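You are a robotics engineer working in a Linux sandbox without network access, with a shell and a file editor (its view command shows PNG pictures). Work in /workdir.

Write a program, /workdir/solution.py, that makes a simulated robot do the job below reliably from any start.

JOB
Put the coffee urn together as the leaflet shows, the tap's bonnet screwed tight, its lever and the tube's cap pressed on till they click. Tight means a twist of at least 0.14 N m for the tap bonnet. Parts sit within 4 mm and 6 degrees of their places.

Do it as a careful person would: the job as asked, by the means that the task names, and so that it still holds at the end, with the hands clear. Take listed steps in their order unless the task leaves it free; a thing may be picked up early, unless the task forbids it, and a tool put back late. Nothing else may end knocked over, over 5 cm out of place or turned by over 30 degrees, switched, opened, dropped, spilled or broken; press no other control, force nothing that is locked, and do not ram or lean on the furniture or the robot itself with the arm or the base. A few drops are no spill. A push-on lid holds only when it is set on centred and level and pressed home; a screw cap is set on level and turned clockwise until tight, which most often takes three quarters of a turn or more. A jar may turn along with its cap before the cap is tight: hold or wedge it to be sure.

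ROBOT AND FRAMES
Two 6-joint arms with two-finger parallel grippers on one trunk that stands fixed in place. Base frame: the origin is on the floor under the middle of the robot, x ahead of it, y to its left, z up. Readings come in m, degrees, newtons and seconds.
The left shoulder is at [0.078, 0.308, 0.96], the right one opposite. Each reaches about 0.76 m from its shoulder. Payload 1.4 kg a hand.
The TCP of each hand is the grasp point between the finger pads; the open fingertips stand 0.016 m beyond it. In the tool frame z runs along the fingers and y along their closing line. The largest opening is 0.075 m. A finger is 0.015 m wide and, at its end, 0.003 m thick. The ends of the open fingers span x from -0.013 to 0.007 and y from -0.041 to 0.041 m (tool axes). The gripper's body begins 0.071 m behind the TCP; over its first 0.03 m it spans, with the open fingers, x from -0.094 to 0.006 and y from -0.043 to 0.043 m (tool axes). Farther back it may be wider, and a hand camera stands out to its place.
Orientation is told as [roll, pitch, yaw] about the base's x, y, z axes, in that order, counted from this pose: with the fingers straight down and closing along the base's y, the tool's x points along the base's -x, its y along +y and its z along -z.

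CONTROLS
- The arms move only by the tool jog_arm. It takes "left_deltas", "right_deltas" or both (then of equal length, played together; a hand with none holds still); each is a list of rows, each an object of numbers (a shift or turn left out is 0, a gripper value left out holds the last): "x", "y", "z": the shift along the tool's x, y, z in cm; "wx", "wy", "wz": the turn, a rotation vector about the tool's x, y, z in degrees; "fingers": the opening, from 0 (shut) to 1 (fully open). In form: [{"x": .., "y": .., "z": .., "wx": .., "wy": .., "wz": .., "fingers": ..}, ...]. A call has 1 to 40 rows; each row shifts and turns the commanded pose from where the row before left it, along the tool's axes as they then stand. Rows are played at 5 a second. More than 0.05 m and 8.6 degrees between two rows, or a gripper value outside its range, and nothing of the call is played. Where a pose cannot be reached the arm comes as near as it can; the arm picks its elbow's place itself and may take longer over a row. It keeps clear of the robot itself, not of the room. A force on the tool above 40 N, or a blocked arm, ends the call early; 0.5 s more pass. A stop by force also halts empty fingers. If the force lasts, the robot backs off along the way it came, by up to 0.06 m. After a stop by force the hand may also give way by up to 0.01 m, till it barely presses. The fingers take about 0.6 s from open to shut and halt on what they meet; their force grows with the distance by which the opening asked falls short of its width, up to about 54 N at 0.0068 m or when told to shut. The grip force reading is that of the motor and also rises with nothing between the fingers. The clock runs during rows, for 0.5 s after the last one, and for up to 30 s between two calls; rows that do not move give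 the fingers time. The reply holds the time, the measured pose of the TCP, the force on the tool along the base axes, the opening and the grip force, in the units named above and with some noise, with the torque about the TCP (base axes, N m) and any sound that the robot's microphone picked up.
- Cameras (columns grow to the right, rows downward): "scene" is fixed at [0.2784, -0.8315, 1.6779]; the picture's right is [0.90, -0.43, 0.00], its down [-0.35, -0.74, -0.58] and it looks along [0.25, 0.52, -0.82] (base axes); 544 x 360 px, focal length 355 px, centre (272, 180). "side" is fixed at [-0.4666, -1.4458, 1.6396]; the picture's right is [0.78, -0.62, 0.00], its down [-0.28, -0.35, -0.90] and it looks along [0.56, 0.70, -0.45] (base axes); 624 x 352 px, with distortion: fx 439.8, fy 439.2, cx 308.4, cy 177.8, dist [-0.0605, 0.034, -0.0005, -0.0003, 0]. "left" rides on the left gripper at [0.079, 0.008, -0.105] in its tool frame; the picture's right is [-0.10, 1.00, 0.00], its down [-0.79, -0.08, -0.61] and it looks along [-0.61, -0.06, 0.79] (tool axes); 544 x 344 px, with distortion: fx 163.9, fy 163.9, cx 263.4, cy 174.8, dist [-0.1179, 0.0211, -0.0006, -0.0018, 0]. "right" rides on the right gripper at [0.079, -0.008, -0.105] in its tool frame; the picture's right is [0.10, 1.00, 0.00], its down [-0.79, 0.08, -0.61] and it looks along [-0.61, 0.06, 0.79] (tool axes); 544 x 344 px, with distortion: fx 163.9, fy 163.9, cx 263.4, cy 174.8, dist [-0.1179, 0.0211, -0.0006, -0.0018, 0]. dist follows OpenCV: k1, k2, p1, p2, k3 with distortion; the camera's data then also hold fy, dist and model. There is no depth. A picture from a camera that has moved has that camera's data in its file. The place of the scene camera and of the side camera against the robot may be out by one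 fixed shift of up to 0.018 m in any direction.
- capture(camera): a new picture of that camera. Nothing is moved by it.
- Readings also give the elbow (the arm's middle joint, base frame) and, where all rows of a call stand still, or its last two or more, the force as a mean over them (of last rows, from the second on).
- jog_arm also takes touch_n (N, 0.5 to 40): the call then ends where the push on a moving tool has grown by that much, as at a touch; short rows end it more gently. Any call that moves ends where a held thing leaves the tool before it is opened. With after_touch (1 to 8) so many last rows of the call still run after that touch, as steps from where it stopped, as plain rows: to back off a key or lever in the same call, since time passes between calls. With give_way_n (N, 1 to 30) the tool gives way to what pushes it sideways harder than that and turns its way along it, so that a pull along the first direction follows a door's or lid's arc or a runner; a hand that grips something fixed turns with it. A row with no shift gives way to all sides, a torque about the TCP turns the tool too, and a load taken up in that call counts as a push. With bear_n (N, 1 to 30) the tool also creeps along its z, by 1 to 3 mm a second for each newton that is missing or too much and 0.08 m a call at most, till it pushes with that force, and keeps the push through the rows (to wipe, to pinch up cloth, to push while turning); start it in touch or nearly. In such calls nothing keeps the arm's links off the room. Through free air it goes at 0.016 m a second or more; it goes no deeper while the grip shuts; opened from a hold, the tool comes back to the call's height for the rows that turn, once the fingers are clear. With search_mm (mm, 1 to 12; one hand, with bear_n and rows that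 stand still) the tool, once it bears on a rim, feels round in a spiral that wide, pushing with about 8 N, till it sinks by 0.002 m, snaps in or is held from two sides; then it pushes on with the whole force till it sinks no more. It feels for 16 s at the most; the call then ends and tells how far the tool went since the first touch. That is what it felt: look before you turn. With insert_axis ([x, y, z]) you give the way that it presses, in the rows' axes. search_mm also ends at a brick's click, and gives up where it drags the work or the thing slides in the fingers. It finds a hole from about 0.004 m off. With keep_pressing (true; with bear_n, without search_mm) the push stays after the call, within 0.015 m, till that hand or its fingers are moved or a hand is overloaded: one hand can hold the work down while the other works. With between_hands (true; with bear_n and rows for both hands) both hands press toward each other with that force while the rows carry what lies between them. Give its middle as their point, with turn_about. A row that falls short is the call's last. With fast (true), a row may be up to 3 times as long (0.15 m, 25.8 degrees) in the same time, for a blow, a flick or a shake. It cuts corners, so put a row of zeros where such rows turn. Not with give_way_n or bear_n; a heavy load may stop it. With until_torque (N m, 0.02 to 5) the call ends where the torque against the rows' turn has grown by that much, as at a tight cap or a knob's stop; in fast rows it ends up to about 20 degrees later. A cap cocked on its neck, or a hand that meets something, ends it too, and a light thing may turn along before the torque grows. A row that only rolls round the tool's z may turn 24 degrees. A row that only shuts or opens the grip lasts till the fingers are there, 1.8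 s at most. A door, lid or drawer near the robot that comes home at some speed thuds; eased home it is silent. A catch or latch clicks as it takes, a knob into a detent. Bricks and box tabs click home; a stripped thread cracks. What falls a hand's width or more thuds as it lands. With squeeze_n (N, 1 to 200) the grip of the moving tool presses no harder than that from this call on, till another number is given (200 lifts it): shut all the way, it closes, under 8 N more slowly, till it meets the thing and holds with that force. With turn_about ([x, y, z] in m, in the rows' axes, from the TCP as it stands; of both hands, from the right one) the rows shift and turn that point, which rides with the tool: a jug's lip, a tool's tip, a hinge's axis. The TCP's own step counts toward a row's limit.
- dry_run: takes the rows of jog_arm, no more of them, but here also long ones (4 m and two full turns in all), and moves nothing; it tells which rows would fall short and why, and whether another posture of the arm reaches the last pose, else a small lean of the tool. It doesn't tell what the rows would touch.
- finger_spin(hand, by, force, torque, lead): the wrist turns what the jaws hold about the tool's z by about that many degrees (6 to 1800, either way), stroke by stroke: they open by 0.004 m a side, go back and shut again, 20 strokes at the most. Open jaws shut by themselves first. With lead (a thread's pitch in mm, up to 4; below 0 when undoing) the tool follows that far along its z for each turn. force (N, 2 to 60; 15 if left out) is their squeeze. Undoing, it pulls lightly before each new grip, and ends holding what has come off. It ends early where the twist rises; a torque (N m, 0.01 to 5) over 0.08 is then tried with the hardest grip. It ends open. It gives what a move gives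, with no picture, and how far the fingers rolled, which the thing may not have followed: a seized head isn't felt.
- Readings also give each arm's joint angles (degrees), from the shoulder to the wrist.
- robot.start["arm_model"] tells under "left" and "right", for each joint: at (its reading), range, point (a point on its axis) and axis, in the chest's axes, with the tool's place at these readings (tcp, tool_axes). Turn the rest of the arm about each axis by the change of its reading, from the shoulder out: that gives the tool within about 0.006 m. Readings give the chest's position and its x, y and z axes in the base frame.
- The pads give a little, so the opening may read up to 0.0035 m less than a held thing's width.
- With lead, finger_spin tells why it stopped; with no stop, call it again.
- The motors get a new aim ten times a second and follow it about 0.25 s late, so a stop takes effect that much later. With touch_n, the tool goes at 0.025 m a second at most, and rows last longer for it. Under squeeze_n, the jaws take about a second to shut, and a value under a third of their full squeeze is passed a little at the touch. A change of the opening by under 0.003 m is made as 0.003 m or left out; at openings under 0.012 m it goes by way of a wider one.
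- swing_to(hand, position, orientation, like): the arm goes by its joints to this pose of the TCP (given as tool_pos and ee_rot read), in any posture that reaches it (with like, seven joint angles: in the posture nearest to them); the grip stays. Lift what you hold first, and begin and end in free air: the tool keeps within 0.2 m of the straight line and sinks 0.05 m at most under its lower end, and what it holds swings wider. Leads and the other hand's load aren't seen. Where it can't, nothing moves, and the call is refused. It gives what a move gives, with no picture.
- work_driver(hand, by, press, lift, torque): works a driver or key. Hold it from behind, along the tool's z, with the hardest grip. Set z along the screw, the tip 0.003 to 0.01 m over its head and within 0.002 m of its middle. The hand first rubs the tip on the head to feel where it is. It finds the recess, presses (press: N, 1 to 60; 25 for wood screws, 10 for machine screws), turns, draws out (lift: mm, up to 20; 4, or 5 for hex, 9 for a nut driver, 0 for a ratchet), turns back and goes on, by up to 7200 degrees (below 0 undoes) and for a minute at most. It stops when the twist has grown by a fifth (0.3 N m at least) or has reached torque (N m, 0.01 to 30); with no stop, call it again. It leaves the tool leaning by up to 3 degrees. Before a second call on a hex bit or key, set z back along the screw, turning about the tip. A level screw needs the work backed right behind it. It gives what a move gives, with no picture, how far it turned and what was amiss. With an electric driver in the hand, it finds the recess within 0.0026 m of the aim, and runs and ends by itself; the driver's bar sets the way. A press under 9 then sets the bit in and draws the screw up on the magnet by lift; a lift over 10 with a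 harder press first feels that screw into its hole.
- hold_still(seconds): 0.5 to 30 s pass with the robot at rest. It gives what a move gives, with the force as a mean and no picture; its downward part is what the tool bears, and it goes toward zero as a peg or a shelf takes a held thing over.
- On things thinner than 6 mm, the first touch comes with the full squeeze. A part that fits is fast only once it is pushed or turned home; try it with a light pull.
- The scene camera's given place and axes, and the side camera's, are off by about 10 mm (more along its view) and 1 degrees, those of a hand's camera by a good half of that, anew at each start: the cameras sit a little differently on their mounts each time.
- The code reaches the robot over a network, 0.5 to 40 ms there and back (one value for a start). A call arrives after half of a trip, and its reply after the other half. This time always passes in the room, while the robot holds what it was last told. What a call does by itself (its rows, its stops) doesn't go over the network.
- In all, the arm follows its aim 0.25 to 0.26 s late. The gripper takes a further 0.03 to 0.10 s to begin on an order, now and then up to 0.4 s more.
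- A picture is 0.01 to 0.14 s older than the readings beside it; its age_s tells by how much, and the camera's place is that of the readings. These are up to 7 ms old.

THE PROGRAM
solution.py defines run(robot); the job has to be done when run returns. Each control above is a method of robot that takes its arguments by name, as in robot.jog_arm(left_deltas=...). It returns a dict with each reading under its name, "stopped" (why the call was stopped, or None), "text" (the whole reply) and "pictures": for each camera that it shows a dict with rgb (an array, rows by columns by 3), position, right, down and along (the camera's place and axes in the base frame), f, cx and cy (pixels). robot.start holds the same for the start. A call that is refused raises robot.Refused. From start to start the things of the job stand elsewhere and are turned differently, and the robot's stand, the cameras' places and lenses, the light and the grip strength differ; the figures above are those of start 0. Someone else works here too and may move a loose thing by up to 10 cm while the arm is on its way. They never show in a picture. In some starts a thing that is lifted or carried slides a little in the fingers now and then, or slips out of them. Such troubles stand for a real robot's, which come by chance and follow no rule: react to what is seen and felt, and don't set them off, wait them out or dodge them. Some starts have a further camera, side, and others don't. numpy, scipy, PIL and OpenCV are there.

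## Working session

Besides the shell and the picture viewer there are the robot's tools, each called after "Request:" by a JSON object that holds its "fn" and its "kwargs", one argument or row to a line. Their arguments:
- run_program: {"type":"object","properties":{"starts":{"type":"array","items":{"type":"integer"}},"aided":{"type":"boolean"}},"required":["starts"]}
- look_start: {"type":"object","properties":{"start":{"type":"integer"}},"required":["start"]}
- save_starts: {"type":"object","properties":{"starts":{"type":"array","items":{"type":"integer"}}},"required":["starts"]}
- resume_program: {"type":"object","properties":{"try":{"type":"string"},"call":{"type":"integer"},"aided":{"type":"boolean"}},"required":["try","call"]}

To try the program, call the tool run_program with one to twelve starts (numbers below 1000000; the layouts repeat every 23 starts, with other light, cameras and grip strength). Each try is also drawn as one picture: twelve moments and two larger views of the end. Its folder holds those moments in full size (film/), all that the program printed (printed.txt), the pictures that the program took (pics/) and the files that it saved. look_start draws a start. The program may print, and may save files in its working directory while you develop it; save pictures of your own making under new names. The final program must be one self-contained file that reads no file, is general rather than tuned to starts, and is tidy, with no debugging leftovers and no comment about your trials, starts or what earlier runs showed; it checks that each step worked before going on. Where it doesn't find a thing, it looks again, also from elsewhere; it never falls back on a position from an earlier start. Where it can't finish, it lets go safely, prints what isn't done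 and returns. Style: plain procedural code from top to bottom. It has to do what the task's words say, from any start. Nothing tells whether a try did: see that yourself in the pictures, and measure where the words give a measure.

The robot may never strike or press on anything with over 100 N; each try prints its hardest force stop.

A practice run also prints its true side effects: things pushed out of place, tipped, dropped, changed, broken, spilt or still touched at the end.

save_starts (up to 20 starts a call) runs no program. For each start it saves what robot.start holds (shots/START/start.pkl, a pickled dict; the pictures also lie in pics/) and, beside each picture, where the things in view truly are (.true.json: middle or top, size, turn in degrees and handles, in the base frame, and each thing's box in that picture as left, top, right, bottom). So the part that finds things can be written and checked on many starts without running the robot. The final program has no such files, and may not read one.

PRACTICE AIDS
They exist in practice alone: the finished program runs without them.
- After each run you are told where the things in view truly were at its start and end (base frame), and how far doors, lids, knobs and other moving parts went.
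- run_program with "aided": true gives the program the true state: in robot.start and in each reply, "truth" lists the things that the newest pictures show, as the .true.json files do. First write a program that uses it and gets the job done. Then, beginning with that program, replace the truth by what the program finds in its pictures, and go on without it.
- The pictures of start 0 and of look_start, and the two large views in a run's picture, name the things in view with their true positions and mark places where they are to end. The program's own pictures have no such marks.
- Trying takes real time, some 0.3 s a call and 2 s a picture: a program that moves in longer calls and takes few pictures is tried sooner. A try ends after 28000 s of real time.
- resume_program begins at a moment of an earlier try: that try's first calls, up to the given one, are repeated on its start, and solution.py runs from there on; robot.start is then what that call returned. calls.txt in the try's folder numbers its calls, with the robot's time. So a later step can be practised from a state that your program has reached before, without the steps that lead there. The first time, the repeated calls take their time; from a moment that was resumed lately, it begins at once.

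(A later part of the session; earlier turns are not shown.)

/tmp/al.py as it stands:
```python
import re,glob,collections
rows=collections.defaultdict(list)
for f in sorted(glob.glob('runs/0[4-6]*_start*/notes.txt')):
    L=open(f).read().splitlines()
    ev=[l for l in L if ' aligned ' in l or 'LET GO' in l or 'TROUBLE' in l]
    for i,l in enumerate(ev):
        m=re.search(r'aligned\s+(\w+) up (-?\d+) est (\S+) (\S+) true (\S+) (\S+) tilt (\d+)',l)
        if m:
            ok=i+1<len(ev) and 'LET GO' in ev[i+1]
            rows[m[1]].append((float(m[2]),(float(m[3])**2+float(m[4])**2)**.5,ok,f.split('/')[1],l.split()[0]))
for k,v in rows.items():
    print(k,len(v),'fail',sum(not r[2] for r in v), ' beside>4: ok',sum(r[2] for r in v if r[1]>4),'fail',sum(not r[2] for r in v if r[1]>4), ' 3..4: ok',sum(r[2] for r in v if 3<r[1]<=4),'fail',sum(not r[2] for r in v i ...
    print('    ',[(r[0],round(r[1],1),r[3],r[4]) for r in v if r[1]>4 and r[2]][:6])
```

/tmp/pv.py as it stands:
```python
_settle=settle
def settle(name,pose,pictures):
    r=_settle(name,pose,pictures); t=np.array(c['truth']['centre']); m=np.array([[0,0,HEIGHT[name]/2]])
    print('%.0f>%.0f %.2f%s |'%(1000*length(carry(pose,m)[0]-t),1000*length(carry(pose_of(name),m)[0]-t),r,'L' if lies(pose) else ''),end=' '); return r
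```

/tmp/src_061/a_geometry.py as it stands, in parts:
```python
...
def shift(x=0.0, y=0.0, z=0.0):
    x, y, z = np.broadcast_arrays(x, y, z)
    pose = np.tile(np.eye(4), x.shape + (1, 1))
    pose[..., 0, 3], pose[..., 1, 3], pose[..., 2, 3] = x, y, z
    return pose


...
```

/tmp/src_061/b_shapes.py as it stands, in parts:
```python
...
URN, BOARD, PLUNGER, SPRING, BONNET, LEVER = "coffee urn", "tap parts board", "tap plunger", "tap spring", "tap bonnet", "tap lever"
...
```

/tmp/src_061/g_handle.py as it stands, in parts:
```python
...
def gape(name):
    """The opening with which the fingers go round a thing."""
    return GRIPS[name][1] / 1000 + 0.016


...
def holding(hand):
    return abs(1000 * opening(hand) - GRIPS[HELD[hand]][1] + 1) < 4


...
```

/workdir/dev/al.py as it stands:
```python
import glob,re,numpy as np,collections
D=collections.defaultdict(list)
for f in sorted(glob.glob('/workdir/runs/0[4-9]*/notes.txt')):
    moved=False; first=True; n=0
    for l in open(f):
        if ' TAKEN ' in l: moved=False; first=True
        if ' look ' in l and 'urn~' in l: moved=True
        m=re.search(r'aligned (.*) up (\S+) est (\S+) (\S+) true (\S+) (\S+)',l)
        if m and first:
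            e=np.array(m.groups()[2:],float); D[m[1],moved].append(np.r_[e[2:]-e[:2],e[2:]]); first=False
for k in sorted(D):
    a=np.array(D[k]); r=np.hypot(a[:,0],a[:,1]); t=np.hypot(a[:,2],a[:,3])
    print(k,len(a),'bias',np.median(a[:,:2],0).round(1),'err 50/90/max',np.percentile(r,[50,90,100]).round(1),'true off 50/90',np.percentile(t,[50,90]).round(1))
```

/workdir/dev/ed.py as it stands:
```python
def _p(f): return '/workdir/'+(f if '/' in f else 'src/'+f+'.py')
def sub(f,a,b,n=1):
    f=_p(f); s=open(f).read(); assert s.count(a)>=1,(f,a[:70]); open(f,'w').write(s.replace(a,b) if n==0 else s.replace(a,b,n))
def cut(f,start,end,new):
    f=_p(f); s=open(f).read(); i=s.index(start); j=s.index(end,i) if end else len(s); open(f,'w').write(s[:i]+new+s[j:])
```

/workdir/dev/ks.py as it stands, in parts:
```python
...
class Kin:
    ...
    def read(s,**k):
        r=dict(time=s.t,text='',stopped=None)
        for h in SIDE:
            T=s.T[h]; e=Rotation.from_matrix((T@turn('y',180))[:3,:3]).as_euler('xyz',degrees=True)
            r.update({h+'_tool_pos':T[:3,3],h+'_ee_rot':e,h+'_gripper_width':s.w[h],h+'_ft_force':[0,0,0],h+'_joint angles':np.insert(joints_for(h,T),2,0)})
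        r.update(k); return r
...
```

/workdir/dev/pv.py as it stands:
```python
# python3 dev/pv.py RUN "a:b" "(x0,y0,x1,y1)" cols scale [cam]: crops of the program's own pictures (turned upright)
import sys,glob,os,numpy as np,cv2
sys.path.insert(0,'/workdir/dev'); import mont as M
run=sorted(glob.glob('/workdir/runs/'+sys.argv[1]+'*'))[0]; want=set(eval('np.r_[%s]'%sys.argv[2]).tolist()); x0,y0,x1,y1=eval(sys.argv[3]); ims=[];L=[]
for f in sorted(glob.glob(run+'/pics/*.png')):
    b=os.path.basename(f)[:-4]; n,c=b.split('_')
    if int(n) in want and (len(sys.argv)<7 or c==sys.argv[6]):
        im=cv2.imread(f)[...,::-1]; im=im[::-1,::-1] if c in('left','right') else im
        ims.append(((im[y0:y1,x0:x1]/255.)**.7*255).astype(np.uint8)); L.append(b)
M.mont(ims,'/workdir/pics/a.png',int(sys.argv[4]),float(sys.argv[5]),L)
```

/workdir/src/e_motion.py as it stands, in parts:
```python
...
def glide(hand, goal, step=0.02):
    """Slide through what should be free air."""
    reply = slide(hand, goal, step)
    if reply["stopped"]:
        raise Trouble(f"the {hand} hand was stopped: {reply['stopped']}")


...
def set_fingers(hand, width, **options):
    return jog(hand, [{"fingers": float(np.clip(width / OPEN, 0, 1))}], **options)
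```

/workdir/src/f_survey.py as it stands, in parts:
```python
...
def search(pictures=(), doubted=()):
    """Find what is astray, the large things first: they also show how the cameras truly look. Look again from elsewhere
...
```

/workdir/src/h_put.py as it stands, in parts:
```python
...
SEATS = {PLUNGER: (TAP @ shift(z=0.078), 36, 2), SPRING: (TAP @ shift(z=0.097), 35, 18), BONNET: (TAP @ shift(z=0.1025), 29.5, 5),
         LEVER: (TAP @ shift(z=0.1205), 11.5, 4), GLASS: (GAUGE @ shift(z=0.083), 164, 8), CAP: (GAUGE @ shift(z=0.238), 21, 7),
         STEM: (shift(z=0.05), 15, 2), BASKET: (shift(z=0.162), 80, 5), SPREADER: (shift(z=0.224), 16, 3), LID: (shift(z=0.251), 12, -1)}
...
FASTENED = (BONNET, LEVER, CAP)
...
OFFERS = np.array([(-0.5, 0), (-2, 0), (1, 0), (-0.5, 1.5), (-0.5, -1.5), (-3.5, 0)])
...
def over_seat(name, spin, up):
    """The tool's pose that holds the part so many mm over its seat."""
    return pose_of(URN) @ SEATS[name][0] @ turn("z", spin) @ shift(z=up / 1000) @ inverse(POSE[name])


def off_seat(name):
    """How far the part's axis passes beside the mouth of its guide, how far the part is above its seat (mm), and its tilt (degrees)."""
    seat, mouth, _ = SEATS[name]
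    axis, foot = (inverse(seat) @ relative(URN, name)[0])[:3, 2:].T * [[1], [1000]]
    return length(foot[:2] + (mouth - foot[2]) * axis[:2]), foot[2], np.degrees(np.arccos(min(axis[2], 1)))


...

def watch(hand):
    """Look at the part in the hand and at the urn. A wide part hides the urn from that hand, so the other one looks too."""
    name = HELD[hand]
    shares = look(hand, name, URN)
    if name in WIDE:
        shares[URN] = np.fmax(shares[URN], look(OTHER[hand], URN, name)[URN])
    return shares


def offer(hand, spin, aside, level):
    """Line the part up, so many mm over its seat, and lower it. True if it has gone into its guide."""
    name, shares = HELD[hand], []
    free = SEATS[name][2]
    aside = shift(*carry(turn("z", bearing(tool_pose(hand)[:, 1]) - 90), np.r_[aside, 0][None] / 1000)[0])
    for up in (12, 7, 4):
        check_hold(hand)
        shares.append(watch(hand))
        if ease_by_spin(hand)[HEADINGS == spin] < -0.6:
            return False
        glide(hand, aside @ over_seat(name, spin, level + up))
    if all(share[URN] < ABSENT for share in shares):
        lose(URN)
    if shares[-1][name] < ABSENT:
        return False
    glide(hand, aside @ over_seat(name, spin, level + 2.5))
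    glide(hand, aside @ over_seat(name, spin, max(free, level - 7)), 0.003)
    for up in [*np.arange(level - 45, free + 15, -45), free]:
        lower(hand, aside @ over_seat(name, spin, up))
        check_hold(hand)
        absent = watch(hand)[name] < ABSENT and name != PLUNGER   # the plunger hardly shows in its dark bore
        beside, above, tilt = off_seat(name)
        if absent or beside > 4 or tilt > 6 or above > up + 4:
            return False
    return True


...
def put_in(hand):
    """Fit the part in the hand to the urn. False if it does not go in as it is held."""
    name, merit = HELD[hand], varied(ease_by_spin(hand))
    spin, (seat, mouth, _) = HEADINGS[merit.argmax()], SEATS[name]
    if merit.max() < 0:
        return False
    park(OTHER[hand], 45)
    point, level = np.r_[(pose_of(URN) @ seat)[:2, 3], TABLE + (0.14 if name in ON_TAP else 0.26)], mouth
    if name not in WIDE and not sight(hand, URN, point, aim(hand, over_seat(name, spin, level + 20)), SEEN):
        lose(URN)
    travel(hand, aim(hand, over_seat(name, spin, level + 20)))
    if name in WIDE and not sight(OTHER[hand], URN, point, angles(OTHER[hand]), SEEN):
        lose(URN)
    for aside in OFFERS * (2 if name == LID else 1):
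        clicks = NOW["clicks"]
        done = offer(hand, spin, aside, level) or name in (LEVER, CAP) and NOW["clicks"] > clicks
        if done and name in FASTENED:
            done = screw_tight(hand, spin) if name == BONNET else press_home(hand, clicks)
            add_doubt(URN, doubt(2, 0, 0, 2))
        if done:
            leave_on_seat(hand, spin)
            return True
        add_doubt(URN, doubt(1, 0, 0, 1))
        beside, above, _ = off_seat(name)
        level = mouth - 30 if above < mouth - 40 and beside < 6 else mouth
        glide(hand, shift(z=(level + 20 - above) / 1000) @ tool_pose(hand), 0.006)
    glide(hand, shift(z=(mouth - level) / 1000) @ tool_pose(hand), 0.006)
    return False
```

```bash
cd /workdir && cat src/e_motion.py; python3 dev/pv.py 065_start430 "145:169" "(190,70,340,220)" 4 3 left | tail -1
```

```text
# ---------------------------------------------------------------- keeping clear

def solids_of(poses, more=()):
    """The solids of these things, as the inverses of their poses and their sizes."""
    solids = [(pose @ s["at"], s["size"]) for name, pose in poses.items() for s in SHAPES[name]]
    solids += [(s["at"], s["size"]) for s in more]
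    return inverse(np.array([s[0] for s in solids])), np.array([s[1] for s in solids])


def distances(solids, points, most=0.1):
    """From each point to the nearest solid; negative inside."""
    back, size = solids
    flat = points.reshape(-1, 3)
    low, high = flat.min(0), flat.max(0)
    centres = -np.einsum("sji,sj->si", back[:, :3, :3], back[:, :3, 3])
    near = length(centres - np.clip(centres, low, high)) < length(size[:, :3]) + most
    back, size = back[near].astype(np.float32), size[near].astype(np.float32)[..., None]
    x, y, z = (np.abs(back[:, k, :3] @ flat.T.astype(np.float32) + back[:, k, 3:]) for k in range(3))
    r = np.sqrt(x * x + y * y)
    side = np.maximum(np.maximum(x - size[:, 0], y - size[:, 1]), np.maximum(r - size[:, 3], size[:, 4] - r))
    z -= size[:, 2]
    gap = np.sqrt(np.maximum(side, 0) ** 2 + np.maximum(z, 0) ** 2) + np.minimum(np.maximum(side, z), 0)
    return gap.min(0, initial=most).reshape(points.shape[:-1])


def skin(solid):
    """Points all over a solid."""
    hx, hy, hz, radius, _ = solid["size"]
    around = np.linspace(0, 2 * np.pi, max(6, int(min(radius, 0.1) * 360)), endpoint=False)
    ring = [(radius * np.cos(a), radius * np.sin(a)) for a in around] if radius < 1 else [(i * hx, j * hy) for i in (-1, 1) for j in (-1, 1)]
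    levels = np.linspace(-hz, hz, int(hz / 0.012) + 2) if hz > 0.003 else [-hz]
    return carry(solid["at"], np.array([(x, y, z) for x, y in ring for z in levels]))


SKINS = {name: np.concatenate([skin(solid) for solid in SHAPES[name]]) for name in SHAPES}
HEIGHT = {name: SKINS[name][:, 2].max() for name in SHAPES}


def placed_things():
    return {name: pose_of(name) for name in SHAPES if name in POSE and name not in HELD.values()}


def arm_balls(hand, q, tool_balls):
    """Centres and radii of the balls of an arm, from the forearm on, at joint angles q."""
    frames = links(hand, q)[1:3] + (true_tool(hand, q),)
    groups = ARM_BALLS[1:] + [tool_balls]
    return np.concatenate([carry(f, g[:, :3]) for f, g in zip(frames, groups)], -2), np.concatenate([g[:, 3] for g in groups])


def tool_balls(hand, width=None, load=True):
    balls = hand_balls(opening(hand) if width is None else width)
    if load and hand in HELD:
        balls = np.r_[balls, np.pad(carry(POSE[HELD[hand]], SKINS[HELD[hand]]), ((0, 0), (0, 1)))]
    return balls


def arm_solids(hand, q):
    """An arm as a few solids, for the other arm to keep clear of."""
    upper, fore, wrist, tool = links(hand, q)
    return [tube(50, -50, 310, at=upper), tube(45, 0, 285, at=fore @ shift(z=0.06) @ turn("y", 90)), block(65, 38, -38, 80, at=wrist @ shift(0.03)),
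            block(52, 60, -170, -45, at=tool @ shift(-0.044)), block(20, 50, -45, 16, at=tool @ shift(-0.012)), block(50, 25, -135, -85, at=tool @ shift(0.055))]


def room(changes=(), arm=None):
    """All that has to be kept clear of: the things (some perhaps elsewhere, or None for away), the table, the trunk and an arm."""
    poses = {name: pose for name, pose in dict(placed_things(), **dict(changes)).items() if pose is not None}
    return solids_of(poses, SURROUNDINGS + (arm_solids(arm, angles(arm)) if arm else []))


def clearance(hand, q, solids, balls):
    """How far the arm stays from the solids and from its own upper arm, for each set of joint angles."""
    q = np.atleast_2d(q)
    result = np.full(len(q), -1.0)
    ahead = (turn("z", SIDE[hand] * q[:, 0]) @ shift(*-shoulder(hand)) @ links(hand, q)[2])[:, 0, 3]
    usable = np.flatnonzero((slack(q) > 0) & (ahead > 0.08))
    for part in np.array_split(usable, len(usable) // 40 + 1) if len(usable) else ():
        centres, radii = arm_balls(hand, q[part], balls)
        result[part] = (distances(solids, centres) - radii).min(1)
        own = carry(inverse(links(hand, q[part])[0]), centres[:, 9:])
        own[..., 2] -= np.clip(own[..., 2], -0.05, UPPER_ARM)
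        result[part] = np.minimum(result[part], (length(own) - radii[9:]).min(1) - 0.06)
    return result


def between(a, b, step=1.5):
    return np.linspace(a, b, int(np.abs(b - a).max() / step) + 2)


def route(hand, start, goal, solids, balls, margin):
    """Waypoints in joint space from start to goal that keep the margin, or None (two trees grown toward each other)."""
    at_ends = clearance(hand, np.array([start, goal]), solids, balls)

    def free_share(a, b):
        line = between(a, b)
        need = np.minimum(margin, np.min([gap - 0.002 + 0.0006 * np.abs(line - end).max(1) for gap, end in zip(at_ends, (start, goal))], 0))
        for k in range(0, len(line), 20):
            bad = np.flatnonzero(clearance(hand, line[k:k + 20], solids, balls) < need[k:k + 20])
            if len(bad):
                return max(0, k + bad[0] - 2) / (len(line) - 1)
        return 1.0

    def grow(tree, toward):
        nearest = int(np.argmin([length(node - toward) for node, _ in tree]))
        share = free_share(tree[nearest][0], toward)
        if share > 0:
            tree.append((tree[nearest][0] + share * (toward - tree[nearest][0]), nearest))
        return share

    def branch(tree):
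        nodes, k = [], len(tree) - 1
        while k is not None:
            nodes.append(tree[k][0])
            k = tree[k][1]
        return nodes

    trees = [[(start, None)], [(goal, None)]]
    if grow(trees[0], goal) == 1:
        return [goal]
    for attempt in range(600):
        mine, theirs = trees[attempt % 2], trees[1 - attempt % 2]
        near = start + RANDOM.uniform() * (goal - start) if attempt % 4 < 2 else mine[RANDOM.integers(len(mine))][0]
        sample = np.clip(near + RANDOM.normal([0, -8, -4, 0, 0, 0], [12, 16, 16, 16, 10, 14]) * (1 + attempt / 200), LOW + 3, HIGH - 3)
        if grow(mine, sample) > 0 and grow(theirs, mine[-1][0]) == 1:
            break
    else:
        return None
    path = branch(trees[0])[::-1] + branch(trees[1])[1:]
    for _ in range(25):
        i, j = np.sort(RANDOM.uniform(0, len(path) - 1, 2))
        a, b = (path[int(k)] + k % 1 * (path[int(k) + 1] - path[int(k)]) for k in (i, j))
        if int(i) < int(j) and free_share(a, b) == 1:
            path = path[:int(i) + 1] + [a, b] + path[int(j) + 1:]
    kept = [start]
    for node, after in zip(path[1:], path[2:]):
        if free_share(kept[-1], after) < 1:
            kept.append(node)
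    return kept[1:] + [goal]


# ---------------------------------------------------------------- moving

def rows_along(poses):
    steps = []
    for a, b in zip(poses, poses[1:]):
        way = apart(a, b)
        count = int(max(length(way[:3]) / 0.048, np.degrees(length(way[3:])) / 8.4)) + 1
        steps += [apart(a @ nudge(way * k / count), a @ nudge(way * (k + 1) / count)) for k in range(count)]
    return [dict(zip(("x", "y", "z", "wx", "wy", "wz"), map(float, np.r_[100 * s[:3], np.degrees(s[3:])]))) for s in steps]


def jog(hand, rows, **options):
    """Play the rows; the reply of the last call."""
    for k in range(0, len(rows), 40):
        reply = call("jog_arm", **{f"{hand}_deltas": rows[k:k + 40]}, **options)
        if reply["stopped"]:
            break
    return reply


def follow(hand, waypoints, pace=1.0):
    """Go through waypoints in joint space, starting and ending gently."""
    q = np.concatenate([between(a, b, 0.25) for a, b in zip([angles(hand)] + waypoints, waypoints)])
    tools = links(hand, q)[3]
    moved = np.diff(tools, axis=0)
    cost = np.maximum(length(moved[:, :3, 3]) / 0.04, np.linalg.norm(moved[:, :3, :3], axis=(1, 2)) / 0.185) / pace
    cost = np.r_[0, np.cumsum(cost)]
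    marks = np.r_[0, np.linspace(0.4, cost[-1] - 0.4, int(cost[-1]) + 2), cost[-1]] if cost[-1] > 1 else np.array([0, 0.5, 1]) * cost[-1]
    q = np.stack([np.interp(marks, cost, column) for column in q.T], 1)
    return jog(hand, rows_along(links(hand, q)[3]) + [{}])


def travel(hand, goal, margin=0.02):
    """Take the arm round everything to these joint angles."""
    solids, balls = room(arm=OTHER[hand]), tool_balls(hand)
    if clearance(hand, goal, solids, balls)[0] < 0:
        raise Trouble(f"the {hand} arm has no room where it is to go")
    for _ in range(3):
        if np.abs(angles(hand) - goal).max() < 1.5:
            return
        path = route(hand, angles(hand), goal, solids, balls, margin) or route(hand, angles(hand), goal, solids, balls, margin / 2)
        if path is None:
            raise Trouble(f"the {hand} arm finds no free way")
        reply = follow(hand, path, 0.7 if hand in HELD else 1.0)
        if reply["stopped"]:
            raise Trouble(f"the {hand} arm was stopped: {reply['stopped']}")


def slide(hand, goal, step=0.02, degrees=5, rest=1, **options):
    """Take the true tool straight to a pose."""
    start, way = tool_pose(hand), apart(tool_pose(hand), goal)
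    count = int(max(length(way[:3]) / step, np.degrees(length(way[3:])) / degrees)) + 1
    poses = [as_read(hand, start @ nudge(way * k / count)) for k in range(1, count + 1)]
    return jog(hand, rows_along([read_tool(hand)] + poses) + [{}] * rest, **options)


def glide(hand, goal, step=0.02):
    """Slide through what should be free air."""
    reply = slide(hand, goal, step)
    if reply["stopped"]:
        raise Trouble(f"the {hand} hand was stopped: {reply['stopped']}")


def lower(hand, goal):
    """Take the tool gently down to a pose, or as far as it goes. The soft wrist may stray to the side on the way."""
    left = np.inf
    for _ in range(4):
        slide(hand, goal, 0.004, touch_n=6)
        off = (tool_pose(hand) - goal)[:3, 3]
        before, left = left, max(off[2], length(off[:2]) - 0.001)
        if left < 0.0015 or before - left < 0.001:
            break


def pushing(hand, q, force):
    """The pose to order so that the soft arm, standing at q, pushes with this force (base axes)."""
    tips = links(hand, q + 0.01 * np.eye(7, 6))[3][:, :3] @ [0, 0, 0.01, 1]
    torques = (tips[:6] - tips[6]) @ force / np.radians(0.01)
    return links(hand, np.clip(q + np.degrees(torques / STIFFNESS), LOW, HIGH))[3]


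def tow(hand, tools, lift):
    """Take the tool through these poses against a steady load, lifting with this force. Make up for how far it trails,
    and ease off at the end."""
    ordered = pushing(hand, angles(hand), lift * UP)
    if jog(hand, rows_along([read_tool(hand), ordered]) + [{}])["stopped"]:
        return
    for part in np.array_split(tools, 3) + [tools[-1:]]:
        poses = [read_tool(hand)] + [as_read(hand, tool) for tool in part]
        ordered = ordered @ inverse(poses[0]) @ poses[-1]
        if jog(hand, rows_along(poses) + [{}])["stopped"]:
            return
    jog(hand, rows_along([ordered, read_tool(hand)]) + [{}])


def set_fingers(hand, width, **options):
    return jog(hand, [{"fingers": float(np.clip(width / OPEN, 0, 1))}], **options)
```

```bash
cd /workdir && cat dev/nt.sh; grep -m3 -i "aligned" runs/065_start430/notes.txt; grep -m3 "LET GO" runs/065_start430/notes.txt; grep -n "aligned" dev/*.py | head
```

```text
#!/bin/bash
# dev/nt.sh RUN [from to] : notes; without a range the looks are left out
p=${1%/}; f=$(ls -d /workdir/runs/$p*|head -1)/notes.txt
if [ -z "$2" ]; then grep -v ' look \| orbit \| final \| glided ' $f; else awk -v a=$2 -v b=$3 '$1>=a && $1<=b' $f; fi | sed -E 's/ est in urn//; s/true in urn //; s/stopped in row [0-9]+ \([a-z]+ hand\): /!/; s/the force on the to.*//; s/ +/ /g; s/\[ /[/g; s/tap |coffee |sight |pump |urn lid/ /g' | cut -c1-${W:-210}
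117 207s aligned tap plunger up 31 est 0.9 -0.1 true 0.4 0.7 tilt 1 pitch 30
148 246s aligned tap spring up 34 est 6.4 0.6 true 5.6 -0.6 tilt 0 pitch 31
160 256s aligned tap spring up 28 est -3.1 -0.6 true -7.2 -0.7 tilt 13 pitch 30
121 212s LET GO tap plunger est in urn [164.4  -0.6  79.9] tilt 0.6 | true in urn [165.   -1.5] z [ 78. 132.] tilt 0 yaw -20
164 260s LET GO tap spring est in urn [168.5  -0.8 114.6] tilt 0.3 | true in urn [169.5  -1.3] z [110. 132.] tilt 17 yaw 44
262 368s LET GO tap bonnet est in urn [ 124.1 -148.7   -0.9] tilt 0.2 | true in urn [ 123.6 -153.6] z [ 0. 18.] tilt 0 yaw -148
dev/al.py:8:        m=re.search(r'aligned (.*) up (\S+) est (\S+) (\S+) true (\S+) (\S+)',l)
dev/mkep.py:7:    if not any('SURVEY' in l for l in L) or not any(' aligned ' in l for l in L): continue
dev/mkep.py:11:        after=[(n,l) for n,l in zip(num,L) if n>ck]; k=next((i for i,(n,l) in enumerate(after) if ' aligned ' in l),None)
dev/mkep.py:15:        n=after[k][0]; m=re.search(r'aligned (.*) up (\S+) est (\S+) (\S+) true (\S+) (\S+)',after[k][1]); e=np.array(m.groups()[2:],float)
dev/tools.py:168:            note('aligned', n, 'up %.0f' % off_seat(n)[1], 'est %.1f %.1f' % tuple(1000 * back @ (mid - (pose_of(URN) @ SEATS[n][0])[:3, 3])[:2]), 'true %.1f %.1f' % tuple(1000 * back @ (np.array(TRUTH[n]['centre']) - axis)[:2]), 'tilt', TRUTH[n].get('tilt'), 'pitch %.0f' % np.degrees(np.arccos(-tool_pose(hand)[2, 2])))
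```

View /workdir/pics/a.png

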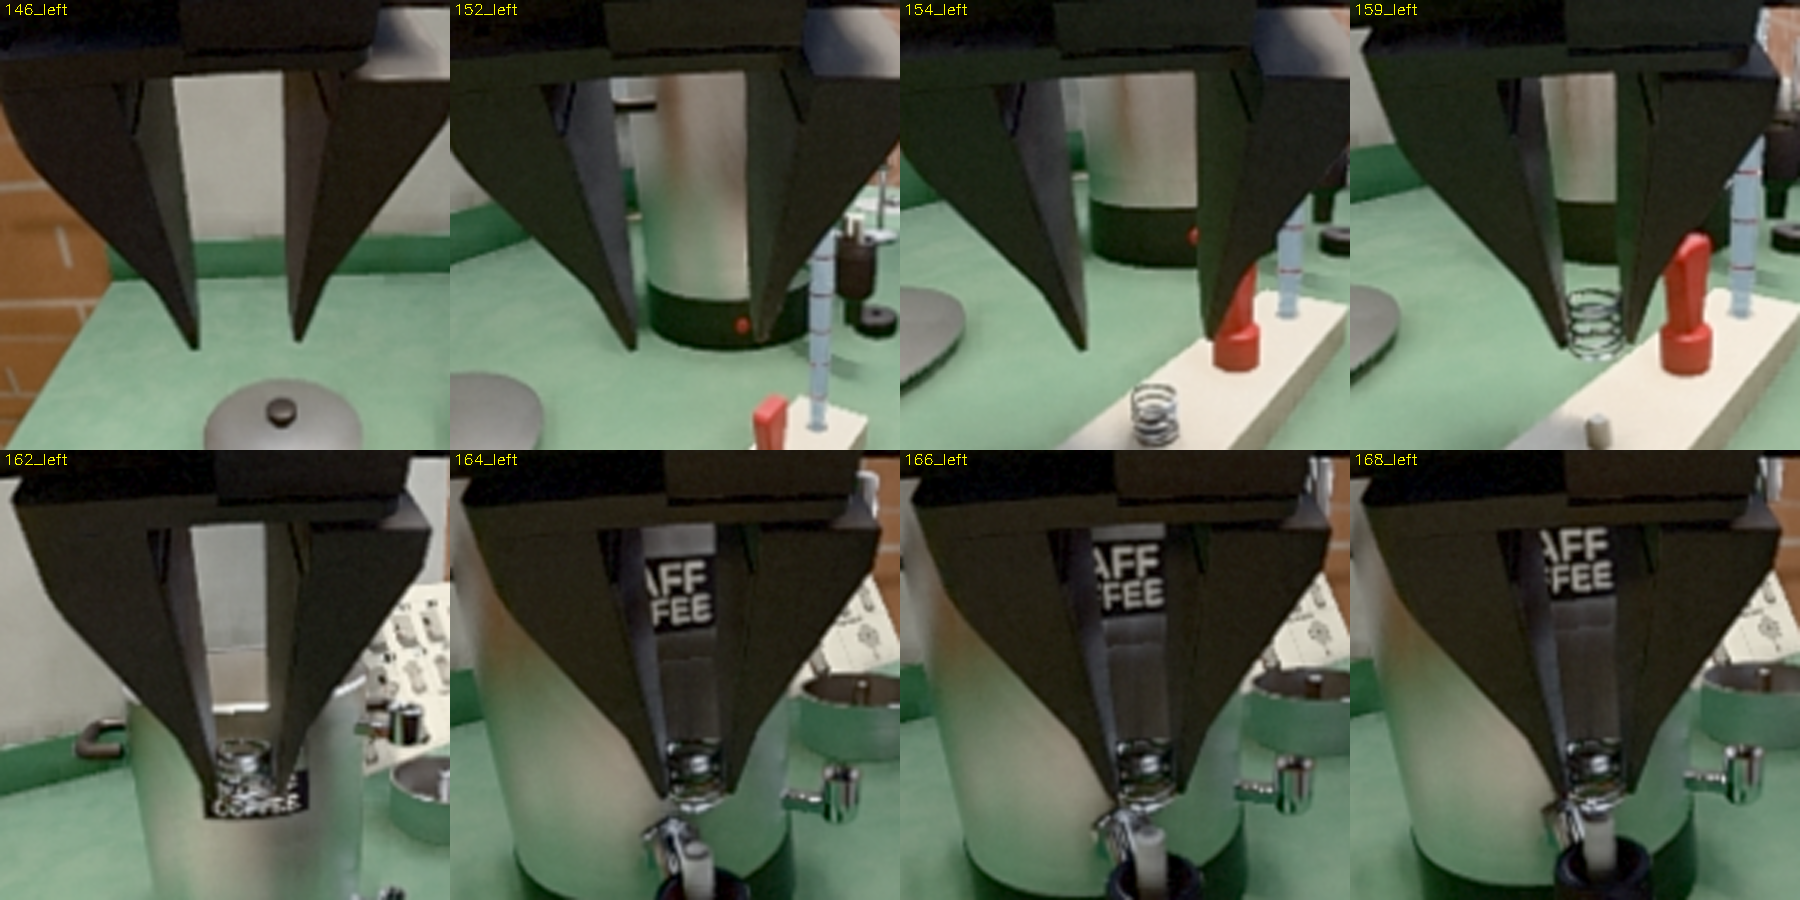

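```bash
cd /workdir && sed -i 's/aligned\\s+(\\w+) up/aligned (.*) up/' /tmp/al.py && python3 /tmp/al.py | cut -c1-250; grep -h "LET GO tap spring" runs/06[0-5]*_start*/notes.txt | sed -E 's/ +/ /g; s/LET GO tap spring est in urn//' | cut -c1-120 | head -50
```

```text
tap spring 103 fail 28  beside>4: ok 0 fail 11  3..4: ok 1 fail 4
     []
sight tube 395 fail 318  beside>4: ok 0 fail 6  3..4: ok 1 fail 8
     []
tube cap 107 fail 29  beside>4: ok 1 fail 0  3..4: ok 3 fail 1
     [(13.0, 4.7, '060_start407', '608')]
tap plunger 75 fail 1  beside>4: ok 0 fail 0  3..4: ok 0 fail 0
     []
tap bonnet 149 fail 64  beside>4: ok 0 fail 0  3..4: ok 2 fail 3
     []
tap lever 160 fail 83  beside>4: ok 3 fail 0  3..4: ok 8 fail 3
     [(5.0, 4.5, '050_start18', '336'), (6.0, 4.0, '050_start18', '610'), (4.0, 4.3, '050_start30', '1071')]
pump stem 84 fail 5  beside>4: ok 0 fail 0  3..4: ok 0 fail 0
     []
coffee basket 218 fail 132  beside>4: ok 4 fail 7  3..4: ok 9 fail 2
     [(87.0, 8.2, '060_start400', '914'), (87.0, 10.3, '060_start400', '1037'), (88.0, 10.6, '060_start400', '1129'), (86.0, 9.4, '060_start400', '1258')]
spreader plate 77 fail 4  beside>4: ok 0 fail 0  3..4: ok 0 fail 0
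     []
urn lid 97 fail 22  beside>4: ok 0 fail 0  3..4: ok 0 fail 1
     []
187 287s  [165.2 -0. 116.5] tilt 0.2 | true in urn [165.1 0.6] z [ 96. 112.] tilt 0 yaw 100
329 510s  [165.5 -0.3 113.4] tilt 0.3 | true in urn [164.2 -1.2] z [ 96. 112.] tilt 0 yaw -32
341 502s  [163.4 0.5 117.8] tilt 0.9 | true in urn [165. 2.6] z [ 96. 112.] tilt 0 yaw -25
232 334s  [163. -1.6 118. ] tilt 1.2 | true in urn [163.9 0.3] z [ 96. 112.] tilt 0 yaw 76
115 190s  [165.6 0.2 114.4] tilt 0.2 | true in urn [164.5 0.2] z [ 96. 112.] tilt 0 yaw -20
132 220s  [165. -0.1 114. ] tilt 0.2 | true in urn [165.3 0.9] z [ 96. 112.] tilt 0 yaw 69
153 255s  [165.8 -0.5 115.3] tilt 0.1 | true in urn [164.8 1.1] z [ 96. 112.] tilt 0 yaw -15
252 437s  [164.3 -1.8 115.7] tilt 0.2 | true in urn [164.5 -2. ] z [ 96. 112.] tilt 0 yaw -18
168 278s  [164.8 -1.4 115.2] tilt 0.2 | true in urn [164.2 -1. ] z [ 96. 112.] tilt 0 yaw -4
202 327s  [164.9 -0.6 116.3] tilt 0.2 | true in urn [165. -1.3] z [ 96. 112.] tilt 0 yaw -52
116 188s  [163.2 -0.3 115.5] tilt 0.4 | true in urn [164.8 -0.1] z [ 96. 112.] tilt 0 yaw 126
292 472s  [164.2 1. 116.6] tilt 1.0 | true in urn [164.3 1.5] z [ 96. 112.] tilt 0 yaw -18
262 423s  [165.1 0.6 116.4] tilt 0.1 | true in urn [165.3 0.2] z [ 96. 112.] tilt 0 yaw 60
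164 260s  [168.5 -0.8 114.6] tilt 0.3 | true in urn [169.5 -1.3] z [110. 132.] tilt 17 yaw 44
```

```bash
cd /workdir && for f in runs/0[4-6]*_start*/notes.txt; do n=$(grep -c "aligned tap spring" $f); if [ $n -gt 1 ]; then echo "== $f"; grep -h "aligned tap spring\|lowered .* tap spring\|LET GO tap spring" $f | sed -E 's/ +/ /g; s/tap spring//; s/est in urn//; s/true in urn//; s/yaw.*//' | awk '/aligned/{p=1} p' | cut -c1-110; fi; done | head -130
```

```text
== runs/040_start7/notes.txt
107 181s aligned  up 36 est 1.8 0.1 true 2.1 -0.6 tilt 0 pitch 34
109 184s lowered left 7.2   [157.5 7.2 133.6] tilt 2.1 |  [158.2 8.9] z [132. 149.] tilt 5 
117 190s aligned  up 38 est -0.4 3.2 true 0.6 3.6 tilt 7 pitch 34
119 192s lowered left 1.4   [161.2 0.6 127.4] tilt 0.6 |  [160. 1.9] z [130. 149.] tilt 6 
127 198s aligned  up 38 est -4.1 -0.1 true -4.2 -0.1 tilt 5 pitch 35
129 200s lowered left -1.3   [168.2 -3.5 124.6] tilt 0.3 |  [168.8 -2.4] z [123. 140.] tilt 2 
137 206s aligned  up 38 est -0.3 0.5 true -2.1 -0.8 tilt 2 pitch 35
138 207s lowered left -0.1   [164.3 0.2 125.9] tilt 0.1 |  [164.9 0.7] z [125. 141.] tilt 2 
146 213s aligned  up 36 est -1.3 -0.7 true -2.1 -0.8 tilt 14 pitch 51
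147 214s lowered left 1.4   [165.9 -1.6 127.4] tilt 0.3 |  [163.9 0.7] z [122. 143.] tilt 14 
== runs/044_start22/notes.txt
124 203s aligned  up 38 est -0.4 -0.4 true 0.6 -0.8 tilt 0 pitch 30
126 206s lowered left 17.9   [163.7 2.6 133. ] tilt 0.6 |  [162.4 3.6] z [132. 149.] tilt 3 
135 212s aligned  up 37 est -2.0 0.2 true -1.4 0.2 tilt 3 pitch 30
136 213s lowered left 1.5   [166.3 -1.3 116.5] tilt 0.4 |  [165.1 -0.6] z [116. 133.] tilt 3 
139 216s LET GO   [166.4 -1.1 116.9] tilt 0.4 |  [164.2 1.5] z [ 96. 112.] tilt 0 
== runs/044_start8/notes.txt
110 178s aligned  up 36 est -0.1 0.1 true 0.7 -0.7 tilt 0 pitch 30
112 180s lowered left 15.4   [162.8 -1. 130.5] tilt 0.6 |  [162.1 -0.9] z [129. 147.] tilt 6 
121 187s aligned  up 37 est -1.6 0.8 true -2.1 0.8 tilt 6 pitch 30
123 190s lowered left 0.3   [165.3 -0.3 115.4] tilt 0.3 |  [166.5 -1.8] z [114. 132.] tilt 6 
126 192s LET GO   [165.5 -1.1 115.3] tilt 0.4 |  [163.6 -2.1] z [ 96. 112.] tilt 0 
== runs/054_start106/notes.txt
236 383s aligned  up 34 est 6.2 -1.0 true 4.1 -1.8 tilt 1 pitch 36
238 386s lowered left 17.3   [156.9 8.7 132.8] tilt 3.6 |  [158. 7.] z [131. 148.] tilt 2 
248 393s aligned  up 30 est -1.4 -0.4 true -1.4 0.1 tilt 4 pitch 35
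249 395s lowered left -0.2   [166.7 -1.4 114.8] tilt 0.2 |  [166.8 -3.2] z [113. 131.] tilt 4 
252 397s LET GO   [166.7 -1.2 114.8] tilt 0.2 |  [162.9 -0.1] z [ 96. 112.] tilt 0 
== runs/054_start111/notes.txt
148 233s aligned  up 35 est 6.3 -2.1 true 4.0 -1.0 tilt 1 pitch 37
150 235s lowered left 16.3   [160.8 -12.9 131.9] tilt 4.1 |  [160.8 -13. ] z [128. 149.] tilt 13 
160 243s aligned  up 29 est -2.2 0.4 true -1.0 -0.0 tilt 16 pitch 35
162 245s lowered left 5.3   [164.2 -4.9 120.6] tilt 1.9 |  [163.8 -4. ] z [117. 137.] tilt 14 
172 253s aligned  up 29 est 1.4 0.4 true 1.0 1.0 tilt 16 pitch 35
174 255s lowered left 0.7   [164.4 -4.6 115.8] tilt 0.7 |  [163.8 -4. ] z [113. 134.] tilt 15 
184 263s aligned  up 29 est -0.4 2.3 true 0.0 1.0 tilt 15 pitch 35
187 267s lowered left 1.2   [166.9 -2.7 116.3] tilt 0.7 |  [164.8 -3. ] z [113. 134.] tilt 14 
190 269s LET GO   [166. -3.4 116.8] tilt 0.8 |  [163.8 1. ] z [ 96. 112.] tilt 0 
== runs/054_start112/notes.txt
183 305s aligned  up 36 est 7.2 -0.9 true 5.7 0.1 tilt 0 pitch 32
185 308s lowered left 19.1   [163. 13.3 134.5] tilt 3.4 |  [162. 11.8] z [131. 150.] tilt 9 
195 315s aligned  up 28 est -1.5 -0.5 true 0.0 0.0 tilt 12 pitch 30
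197 318s lowered left 2.4   [163.9 2. 117.5] tilt 0.9 |  [164.2 0.7] z [114. 135.] tilt 11 
200 320s LET GO   [164.2 2.3 118.3] tilt 1.0 |  [164.4 -0.7] z [ 96. 112.] tilt 0 
== runs/054_start116/notes.txt
166 266s aligned  up 34 est 5.9 3.0 true 4.6 1.8 tilt 1 pitch 37
168 268s lowered left 17.8   [162.2 -11.3 133.3] tilt 3.6 |  [161.8 -10.5] z [131. 150.] tilt 7 
178 276s aligned  up 28 est -1.8 -0.1 true -1.4 -0.3 tilt 10 pitch 35
180 278s lowered left -0.8   [165.5 0.4 114.3] tilt 0.3 |  [164.5 -0.1] z [112. 131.] tilt 9 
183 280s LET GO   [165.1 0.1 114.4] tilt 0.4 |  [165.5 0.3] z [ 96. 112.] tilt 0 
== runs/056_start120/notes.txt
112 186s aligned  up 35 est 4.9 -0.4 true 5.0 -0.9 tilt 0 pitch 31
114 188s lowered left 17.4   [164.5 -9.6 132.7] tilt 2.2 |  [165.3 -10.7] z [131. 149.] tilt 6 
124 196s aligned  up 28 est -2.2 -0.8 true -0.0 1.0 tilt 8 pitch 30
125 198s lowered left -0.9   [164.4 1.6 114.1] tilt 0.1 |  [165.9 0.3] z [112. 131.] tilt 8 
128 200s LET GO   [165.7 1.7 114.6] tilt 0.2 |  [165.9 0.3] z [ 96. 112.] tilt 0 
== runs/058_start303/notes.txt
259 400s aligned  up 34 est 5.9 2.4 true 4.2 0.4 tilt 1 pitch 36
261 402s lowered left 16.9   [163. -12.4 132.4] tilt 3.3 |  [162.4 -12.5] z [130. 147.] tilt 4 
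271 410s aligned  up 28 est -1.4 -0.7 true -1.4 -0.1 tilt 7 pitch 35
273 412s lowered left 0.3   [165.8 -0.3 115.3] tilt 0.3 |  [165.6 -0.7] z [112. 131.] tilt 7 
276 415s LET GO   [165.9 -0.5 115.3] tilt 0.3 |  [163.7 -1.4] z [ 96. 112.] tilt 0 
== runs/058_start309/notes.txt
214 345s aligned  up 33 est 3.7 0.4 true 1.8 -0.9 tilt 0 pitch 36
216 347s lowered left 17.2   [160.3 7.9 132.6] tilt 2.7 |  [160.8 6.1] z [130. 149.] tilt 7 
226 355s aligned  up 28 est -2.2 0.4 true -1.4 -0.4 tilt 10 pitch 35
228 357s lowered left -0.3   [164.4 0.4 114.9] tilt 1.1 |  [164.9 -0.9] z [112. 132.] tilt 8 
231 360s LET GO   [164.5 0.8 115.3] tilt 1.2 |  [164.9 -0.9] z [ 96. 112.] tilt 0 
== runs/065_start152/notes.txt
274 442s aligned  up 34 est 8.1 -0.0 true 9.9 -0.2 tilt 5 pitch 37
277 446s lowered left 2.3   [163.1 3.1 117.5] tilt 1.2 |  [159.8 5.2] z [115. 137.] tilt 18 
287 454s aligned  up 32 est 3.2 -0.8 true 6.4 -0.8 tilt 20 pitch 36
289 456s lowered left 13.3   [156.2 7.2 128.9] tilt 3.3 |  [155.5 8.9] z [126. 148.] tilt 22 
299 464s aligned  up 29 est 1.4 -0.3 true 2.1 -0.7 tilt 26 pitch 35
301 467s lowered left 8.4   [162.3 1.5 123.5] tilt 0.5 |  [161.8 4.4] z [120. 143.] tilt 26 
311 475s aligned  up 29 est 0.9 1.7 true 2.9 1.4 tilt 26 pitch 35
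314 479s lowered left 3.9   [160.5 3.4 119.1] tilt 1.7 |  [158.8 5.2] z [117. 140.] tilt 24 
324 487s aligned  up 32 est 3.1 -2.2 true 4.2 -1.5 tilt 14 pitch 36
326 489s lowered left 14.3   [158.7 7.8 129.7] tilt 2.7 |  [157.4 10.1] z [128. 148.] tilt 14 
336 497s aligned  up 29 est -2.6 -0.4 true 0.0 0.0 tilt 16 pitch 35
338 500s lowered left 1.7   [163.7 0.4 116.8] tilt 0.7 |  [161.9 3.4] z [116. 137.] tilt 15 
341 502s LET GO   [163.4 0.5 117.8] tilt 0.9 |  [165. 2.6] z [ 96. 112.] tilt 0 
== runs/065_start420/notes.txt
166 272s aligned  up 34 est 6.9 0.0 true 4.5 -0.3 tilt 1 pitch 36
168 274s lowered left 15.5   [154.8 -10.6 131.2] tilt 4.0 |  [156.7 -8.9] z [127. 149.] tilt 16 
178 283s aligned  up 29 est -1.3 -0.1 true -0.9 -0.4 tilt 19 pitch 35
180 285s lowered left 6.5   [161.3 -4.4 121.8] tilt 2.0 |  [162. -2.2] z [117. 139.] tilt 18 
190 294s aligned  up 29 est 1.2 0.7 true 0.0 0.0 tilt 19 pitch 35
192 296s lowered left 5.0   [158.8 -5.4 120.3] tilt 1.7 |  [161.1 -5.1] z [116. 138.] tilt 18 
202 305s aligned  up 28 est 0.8 1.7 true 0.6 1.3 tilt 19 pitch 35
204 308s lowered left 5.3   [160.8 -6.3 120.6] tilt 2.2 |  [162.1 -5.4] z [117. 138.] tilt 17 
214 317s aligned  up 29 est -0.1 -1.7 true 0.4 -0.9 tilt 19 pitch 35
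217 321s lowered left 2.8   [160.4 -2.2 118. ] tilt 1.3 |  [161.1 -1.9] z [115. 137.] tilt 17 
227 329s aligned  up 31 est -1.1 0.2 true -1.7 1.5 tilt 11 pitch 35
229 332s lowered left 1.9   [163.9 -1. 117.1] tilt 1.0 |  [163.6 -0.7] z [115. 135.] tilt 11 
232 334s LET GO   [163. -1.6 118. ] tilt 1.2 |  [163.9 0.3] z [ 96. 112.] tilt 0 
== runs/065_start428/notes.txt
275 457s aligned  up 35 est 6.3 0.1 true 5.3 -1.1 tilt 0 pitch 31
277 459s lowered left 15.9   [159.7 11.8 131.4] tilt 3.1 |  [159.5 11.8] z [129. 148.] tilt 7 
287 467s aligned  up 30 est -1.4 -1.1 true -0.8 0.5 tilt 10 pitch 30
289 470s lowered left 1.0   [164.8 0.9 116.1] tilt 0.9 |  [164.1 0.5] z [114. 134.] tilt 10 
292 472s LET GO   [164.2 1. 116.6] tilt 1.0 |  [164.3 1.5] z [ 96. 112.] tilt 0 
== runs/065_start430/notes.txt
148 246s aligned  up 34 est 6.4 0.6 true 5.6 -0.6 tilt 0 pitch 31
150 248s lowered left 16.1   [148.8 1.9 131.6] tilt 4.2 |  [149.7 1.5] z [129. 149.] tilt 9 
160 256s aligned  up 28 est -3.1 -0.6 true -7.2 -0.7 tilt 13 pitch 30
161 258s lowered left -0.5   [168.5 -0.7 114.5] tilt 0.3 |  [169.5 -1.3] z [112. 133.] tilt 14 
164 260s LET GO   [168.5 -0.8 114.6] tilt 0.3 |  [169.5 -1.3] z [110. 132.] tilt 17 
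```

```bash
cd /workdir && cat > /tmp/al.py <<'E'
import re,glob,collections
M={'tap plunger':36,'tap spring':35,'tap bonnet':29.5,'tap lever':11.5,'sight tube':164,'tube cap':21,'pump stem':15,'coffee basket':80,'spreader plate':16,'urn lid':12}
rows=collections.defaultdict(list)
for f in sorted(glob.glob('runs/0[56]*_start*/notes.txt')):
    if int(f[5:8])<54: continue
    L=open(f).read().splitlines()
    ev=[l for l in L if ' aligned ' in l or 'LET GO' in l or 'TROUBLE' in l or 'TAKEN' in l]
    for i,l in enumerate(ev):
        m=re.search(r'aligned (.*) up (-?\d+) est (\S+) (\S+) true (\S+) (\S+) tilt (\d+)',l)
        if m:
            ok=i+1<len(ev) and 'LET GO' in ev[i+1] and not (i+2<len(ev) and 'did not go' in ev[i+2])
            rows[m[1]].append((float(m[2])-M[m[1]]+7,(float(m[3])**2+float(m[4])**2)**.5,ok,f.split('/')[1],l.split()[0],i>0 and 'TAKEN' in ev[i-1]))
for k,v in rows.items():
    print(k,len(v),'first ok',sum(r[2] for r in v if r[5]),'of',sum(r[5] for r in v), 'by excess height (ok/n):',' '.join('%d:%d/%d'%(h,sum(r[2] for r in v if round(r[0]-.01)==h),sum(1 for r in v if round(r[0]-.01)==h)) for h in range(-2,12) if any(round(r[0]-.01)==h for r in v)))
E
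python3 /tmp/al.py | cut -c1-250; grep -h -B3 "aligned tap spring up 3[3-6]" runs/05[4-9]*/notes.txt runs/06*/notes.txt | grep "glided\|aligned" | cut -c1-100 | head -50
```

```text
tap plunger 40 first ok 40 of 40 by excess height (ok/n): -1:3/3 0:12/12 1:19/19 2:4/4 3:1/1 4:1/1
tap spring 61 first ok 29 of 40 by excess height (ok/n): -2:1/1 -1:2/2 0:13/14 1:13/20 2:7/7 3:4/4 4:0/2 5:0/1 6:0/6 7:0/3 8:0/1
tap bonnet 94 first ok 33 of 47 by excess height (ok/n): -2:1/2 -1:12/21 0:15/27 1:9/25 2:2/11 3:0/6 4:0/2
tap lever 47 first ok 35 of 40 by excess height (ok/n): -2:1/1 -1:5/5 0:12/12 1:8/8 2:3/3 3:2/2 4:6/7 5:3/9
sight tube 273 first ok 0 of 51 by excess height (ok/n): -2:0/5 -1:0/11 0:0/20 1:0/8 2:0/4 3:0/4 4:0/3 5:0/4
tube cap 65 first ok 43 of 47 by excess height (ok/n): -2:5/6 -1:18/22 0:13/19 1:9/14 2:1/1 3:1/2
pump stem 46 first ok 44 of 45 by excess height (ok/n): -2:5/5 -1:14/14 0:13/13 1:9/9 2:4/4 3:0/1
coffee basket 156 first ok 0 of 56 by excess height (ok/n): -2:0/6 -1:0/14 0:0/24 1:0/18 2:0/3 3:0/1
spreader plate 49 first ok 41 of 45 by excess height (ok/n): -2:4/4 -1:10/10 0:16/17 1:10/13 2:3/3 3:1/1
urn lid 46 first ok 46 of 46 by excess height (ok/n): -2:6/6 -1:5/5 0:13/13 1:12/12 2:8/8 3:2/2
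234 381s glided -0.2 -0.7 -0.8
235 382s glided 1.0 0.2 0.7
236 383s glided 6.9 -1.0 6.2
236 383s aligned tap spring up 34 est 6.2 -1.0 true 4.1 -1.8 tilt 1 pitch 36
146 230s glided -1.1 0.3 -1.1
147 231s glided -0.1 0.0 0.9
148 233s glided 7.0 -2.0 6.7
148 233s aligned tap spring up 35 est 6.3 -2.1 true 4.0 -1.0 tilt 1 pitch 37
181 303s glided -0.3 -1.0 0.1
182 304s glided 0.0 -0.2 0.5
183 305s glided 8.0 -0.9 7.5
183 305s aligned tap spring up 36 est 7.2 -0.9 true 5.7 0.1 tilt 0 pitch 32
164 264s glided 0.7 -0.2 0.3
165 265s glided -0.6 1.2 0.0
166 266s glided 6.6 3.1 5.8
166 266s aligned tap spring up 34 est 5.9 3.0 true 4.6 1.8 tilt 1 pitch 37
110 184s glided -0.1 -0.4 -1.4
111 184s glided -0.1 0.5 0.4
112 186s glided 5.7 -0.4 7.4
112 186s aligned tap spring up 35 est 4.9 -0.4 true 5.0 -0.9 tilt 0 pitch 31
257 397s glided -0.2 -0.3 1.1
258 398s glided 0.2 0.3 0.9
259 400s glided 6.6 2.5 6.1
259 400s aligned tap spring up 34 est 5.9 2.4 true 4.2 0.4 tilt 1 pitch 36
212 342s glided -0.4 0.4 -1.1
213 343s glided -0.1 -0.5 0.6
214 345s glided 4.3 0.4 5.5
214 345s aligned tap spring up 33 est 3.7 0.4 true 1.8 -0.9 tilt 0 pitch 36
272 439s glided -0.6 -0.3 0.4
273 440s glided 0.3 -0.1 -0.2
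274 442s glided 8.8 0.1 5.7
274 442s aligned tap spring up 34 est 8.1 -0.0 true 9.9 -0.2 tilt 5 pitch 37
164 269s glided 0.4 -0.3 -0.1
165 270s glided 0.2 0.2 -0.4
166 272s glided 7.6 -0.0 6.2
166 272s aligned tap spring up 34 est 6.9 0.0 true 4.5 -0.3 tilt 1 pitch 36
273 454s glided -0.0 0.0 1.4
274 455s glided 0.1 0.4 0.4
275 457s glided 6.9 0.1 6.9
275 457s aligned tap spring up 35 est 6.3 0.1 true 5.3 -1.1 tilt 0 pitch 31
146 243s glided 0.3 -0.6 -0.0
147 244s glided -0.1 -0.9 -0.2
148 246s glided 7.0 0.6 6.5
148 246s aligned tap spring up 34 est 6.4 0.6 true 5.6 -0.6 tilt 0 pitch 31
```

```bash
cd /workdir && cp -r src /tmp/src_065 && cat > /tmp/e.py <<'E'
exec(open('/workdir/dev/ed.py').read())
sub('h_put','''    glide(hand, aside @ over_seat(name, spin, max(free, level - 7)), 0.003)
''','''    glide(hand, aside @ over_seat(name, spin, max(free, level - 7)), 0.003)
    beside, above, _ = off_seat(name)
    if beside > 3 and above > level - 3 and name != LEVER:   # it skids on the rim, and would only swivel between the pads
        return False
''')
sub('h_put','''def watch(hand):''','''def drop_spring(hand, spin):
    """Let the spring fall down the plunger. If the fingers then still shut on it, it has caught on the rim and is let go a little aside."""
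    for x, y in OFFERS / 1000:
        glide(hand, shift(x, y) @ over_seat(SPRING, spin, SEATS[SPRING][2] + 1))
        set_fingers(hand, gape(SPRING))
        set_fingers(hand, 0, squeeze_n=20)
        if not holding(hand):
            return True
    return False


def watch(hand):''')
sub('h_put','''        if done and name in FASTENED:
''','''        if done and name == SPRING:
            done = drop_spring(hand, spin)
        if done and name in FASTENED:
''')
E
python3 /tmp/e.py; for r in 065_start430 065_start420 065_start428 065_start152; do echo $r; ls runs/$r | grep ck | head -5 | tr '\n' ' '; grep "TAKEN.*spring" runs/$r/notes.txt | cut -c1-50; done; sed -n '/^def resume/,/^def /p;/^def only/,/^$/p' dev/tools.py; cat dev/ks.sh
```

```text
065_start430
ck0017.pkl ck0096.pkl ck0122.pkl ck0165.pkl ck0256.pkl 137 232s TAKEN left pitch 30 tap spring est in urn
065_start420
ck0017.pkl ck0114.pkl ck0140.pkl ck0233.pkl ck0456.pkl 155 259s TAKEN left pitch 35 tap spring est in urn
065_start428
ck0017.pkl ck0223.pkl ck0249.pkl ck0293.pkl ck0376.pkl 264 443s TAKEN left pitch 30 tap spring est in urn
065_start152
ck0017.pkl ck0221.pkl ck0248.pkl ck0342.pkl ck0420.pkl 263 428s TAKEN left pitch 35 tap spring est in urn
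def resume(robot, run, n, main):
    restore(run, n, robot)
    try: main()
    finally: pickle.dump(dict(log=LOG, shots=SHOTS, start=dict(robot.start)), open('data.pkl', 'wb'))
import glob
def rel(name, to=None):
def only(parts, limit=6):
    "go on with these parts alone"
    def main():
        global parts_left
        def parts_left(): return [n for n in parts if ON.get(n) != URN]
        while parts_left() and NOW['setbacks'] < limit:
            NOW['setbacks'] = 0 if attempt(next_step) else NOW['setbacks'] + 1
        print('left', parts_left())
    return main
#!/bin/bash
export OMP_NUM_THREADS=1 OPENBLAS_NUM_THREADS=1
cd /workdir
timeout 560 python3 dev/ks.py "range($1,$2,2)" > /tmp/k0.txt 2>&1 &
timeout 560 python3 dev/ks.py "range($1+1,$2,2)" > /tmp/k1.txt 2>&1
wait; cat /tmp/k0.txt /tmp/k1.txt
```

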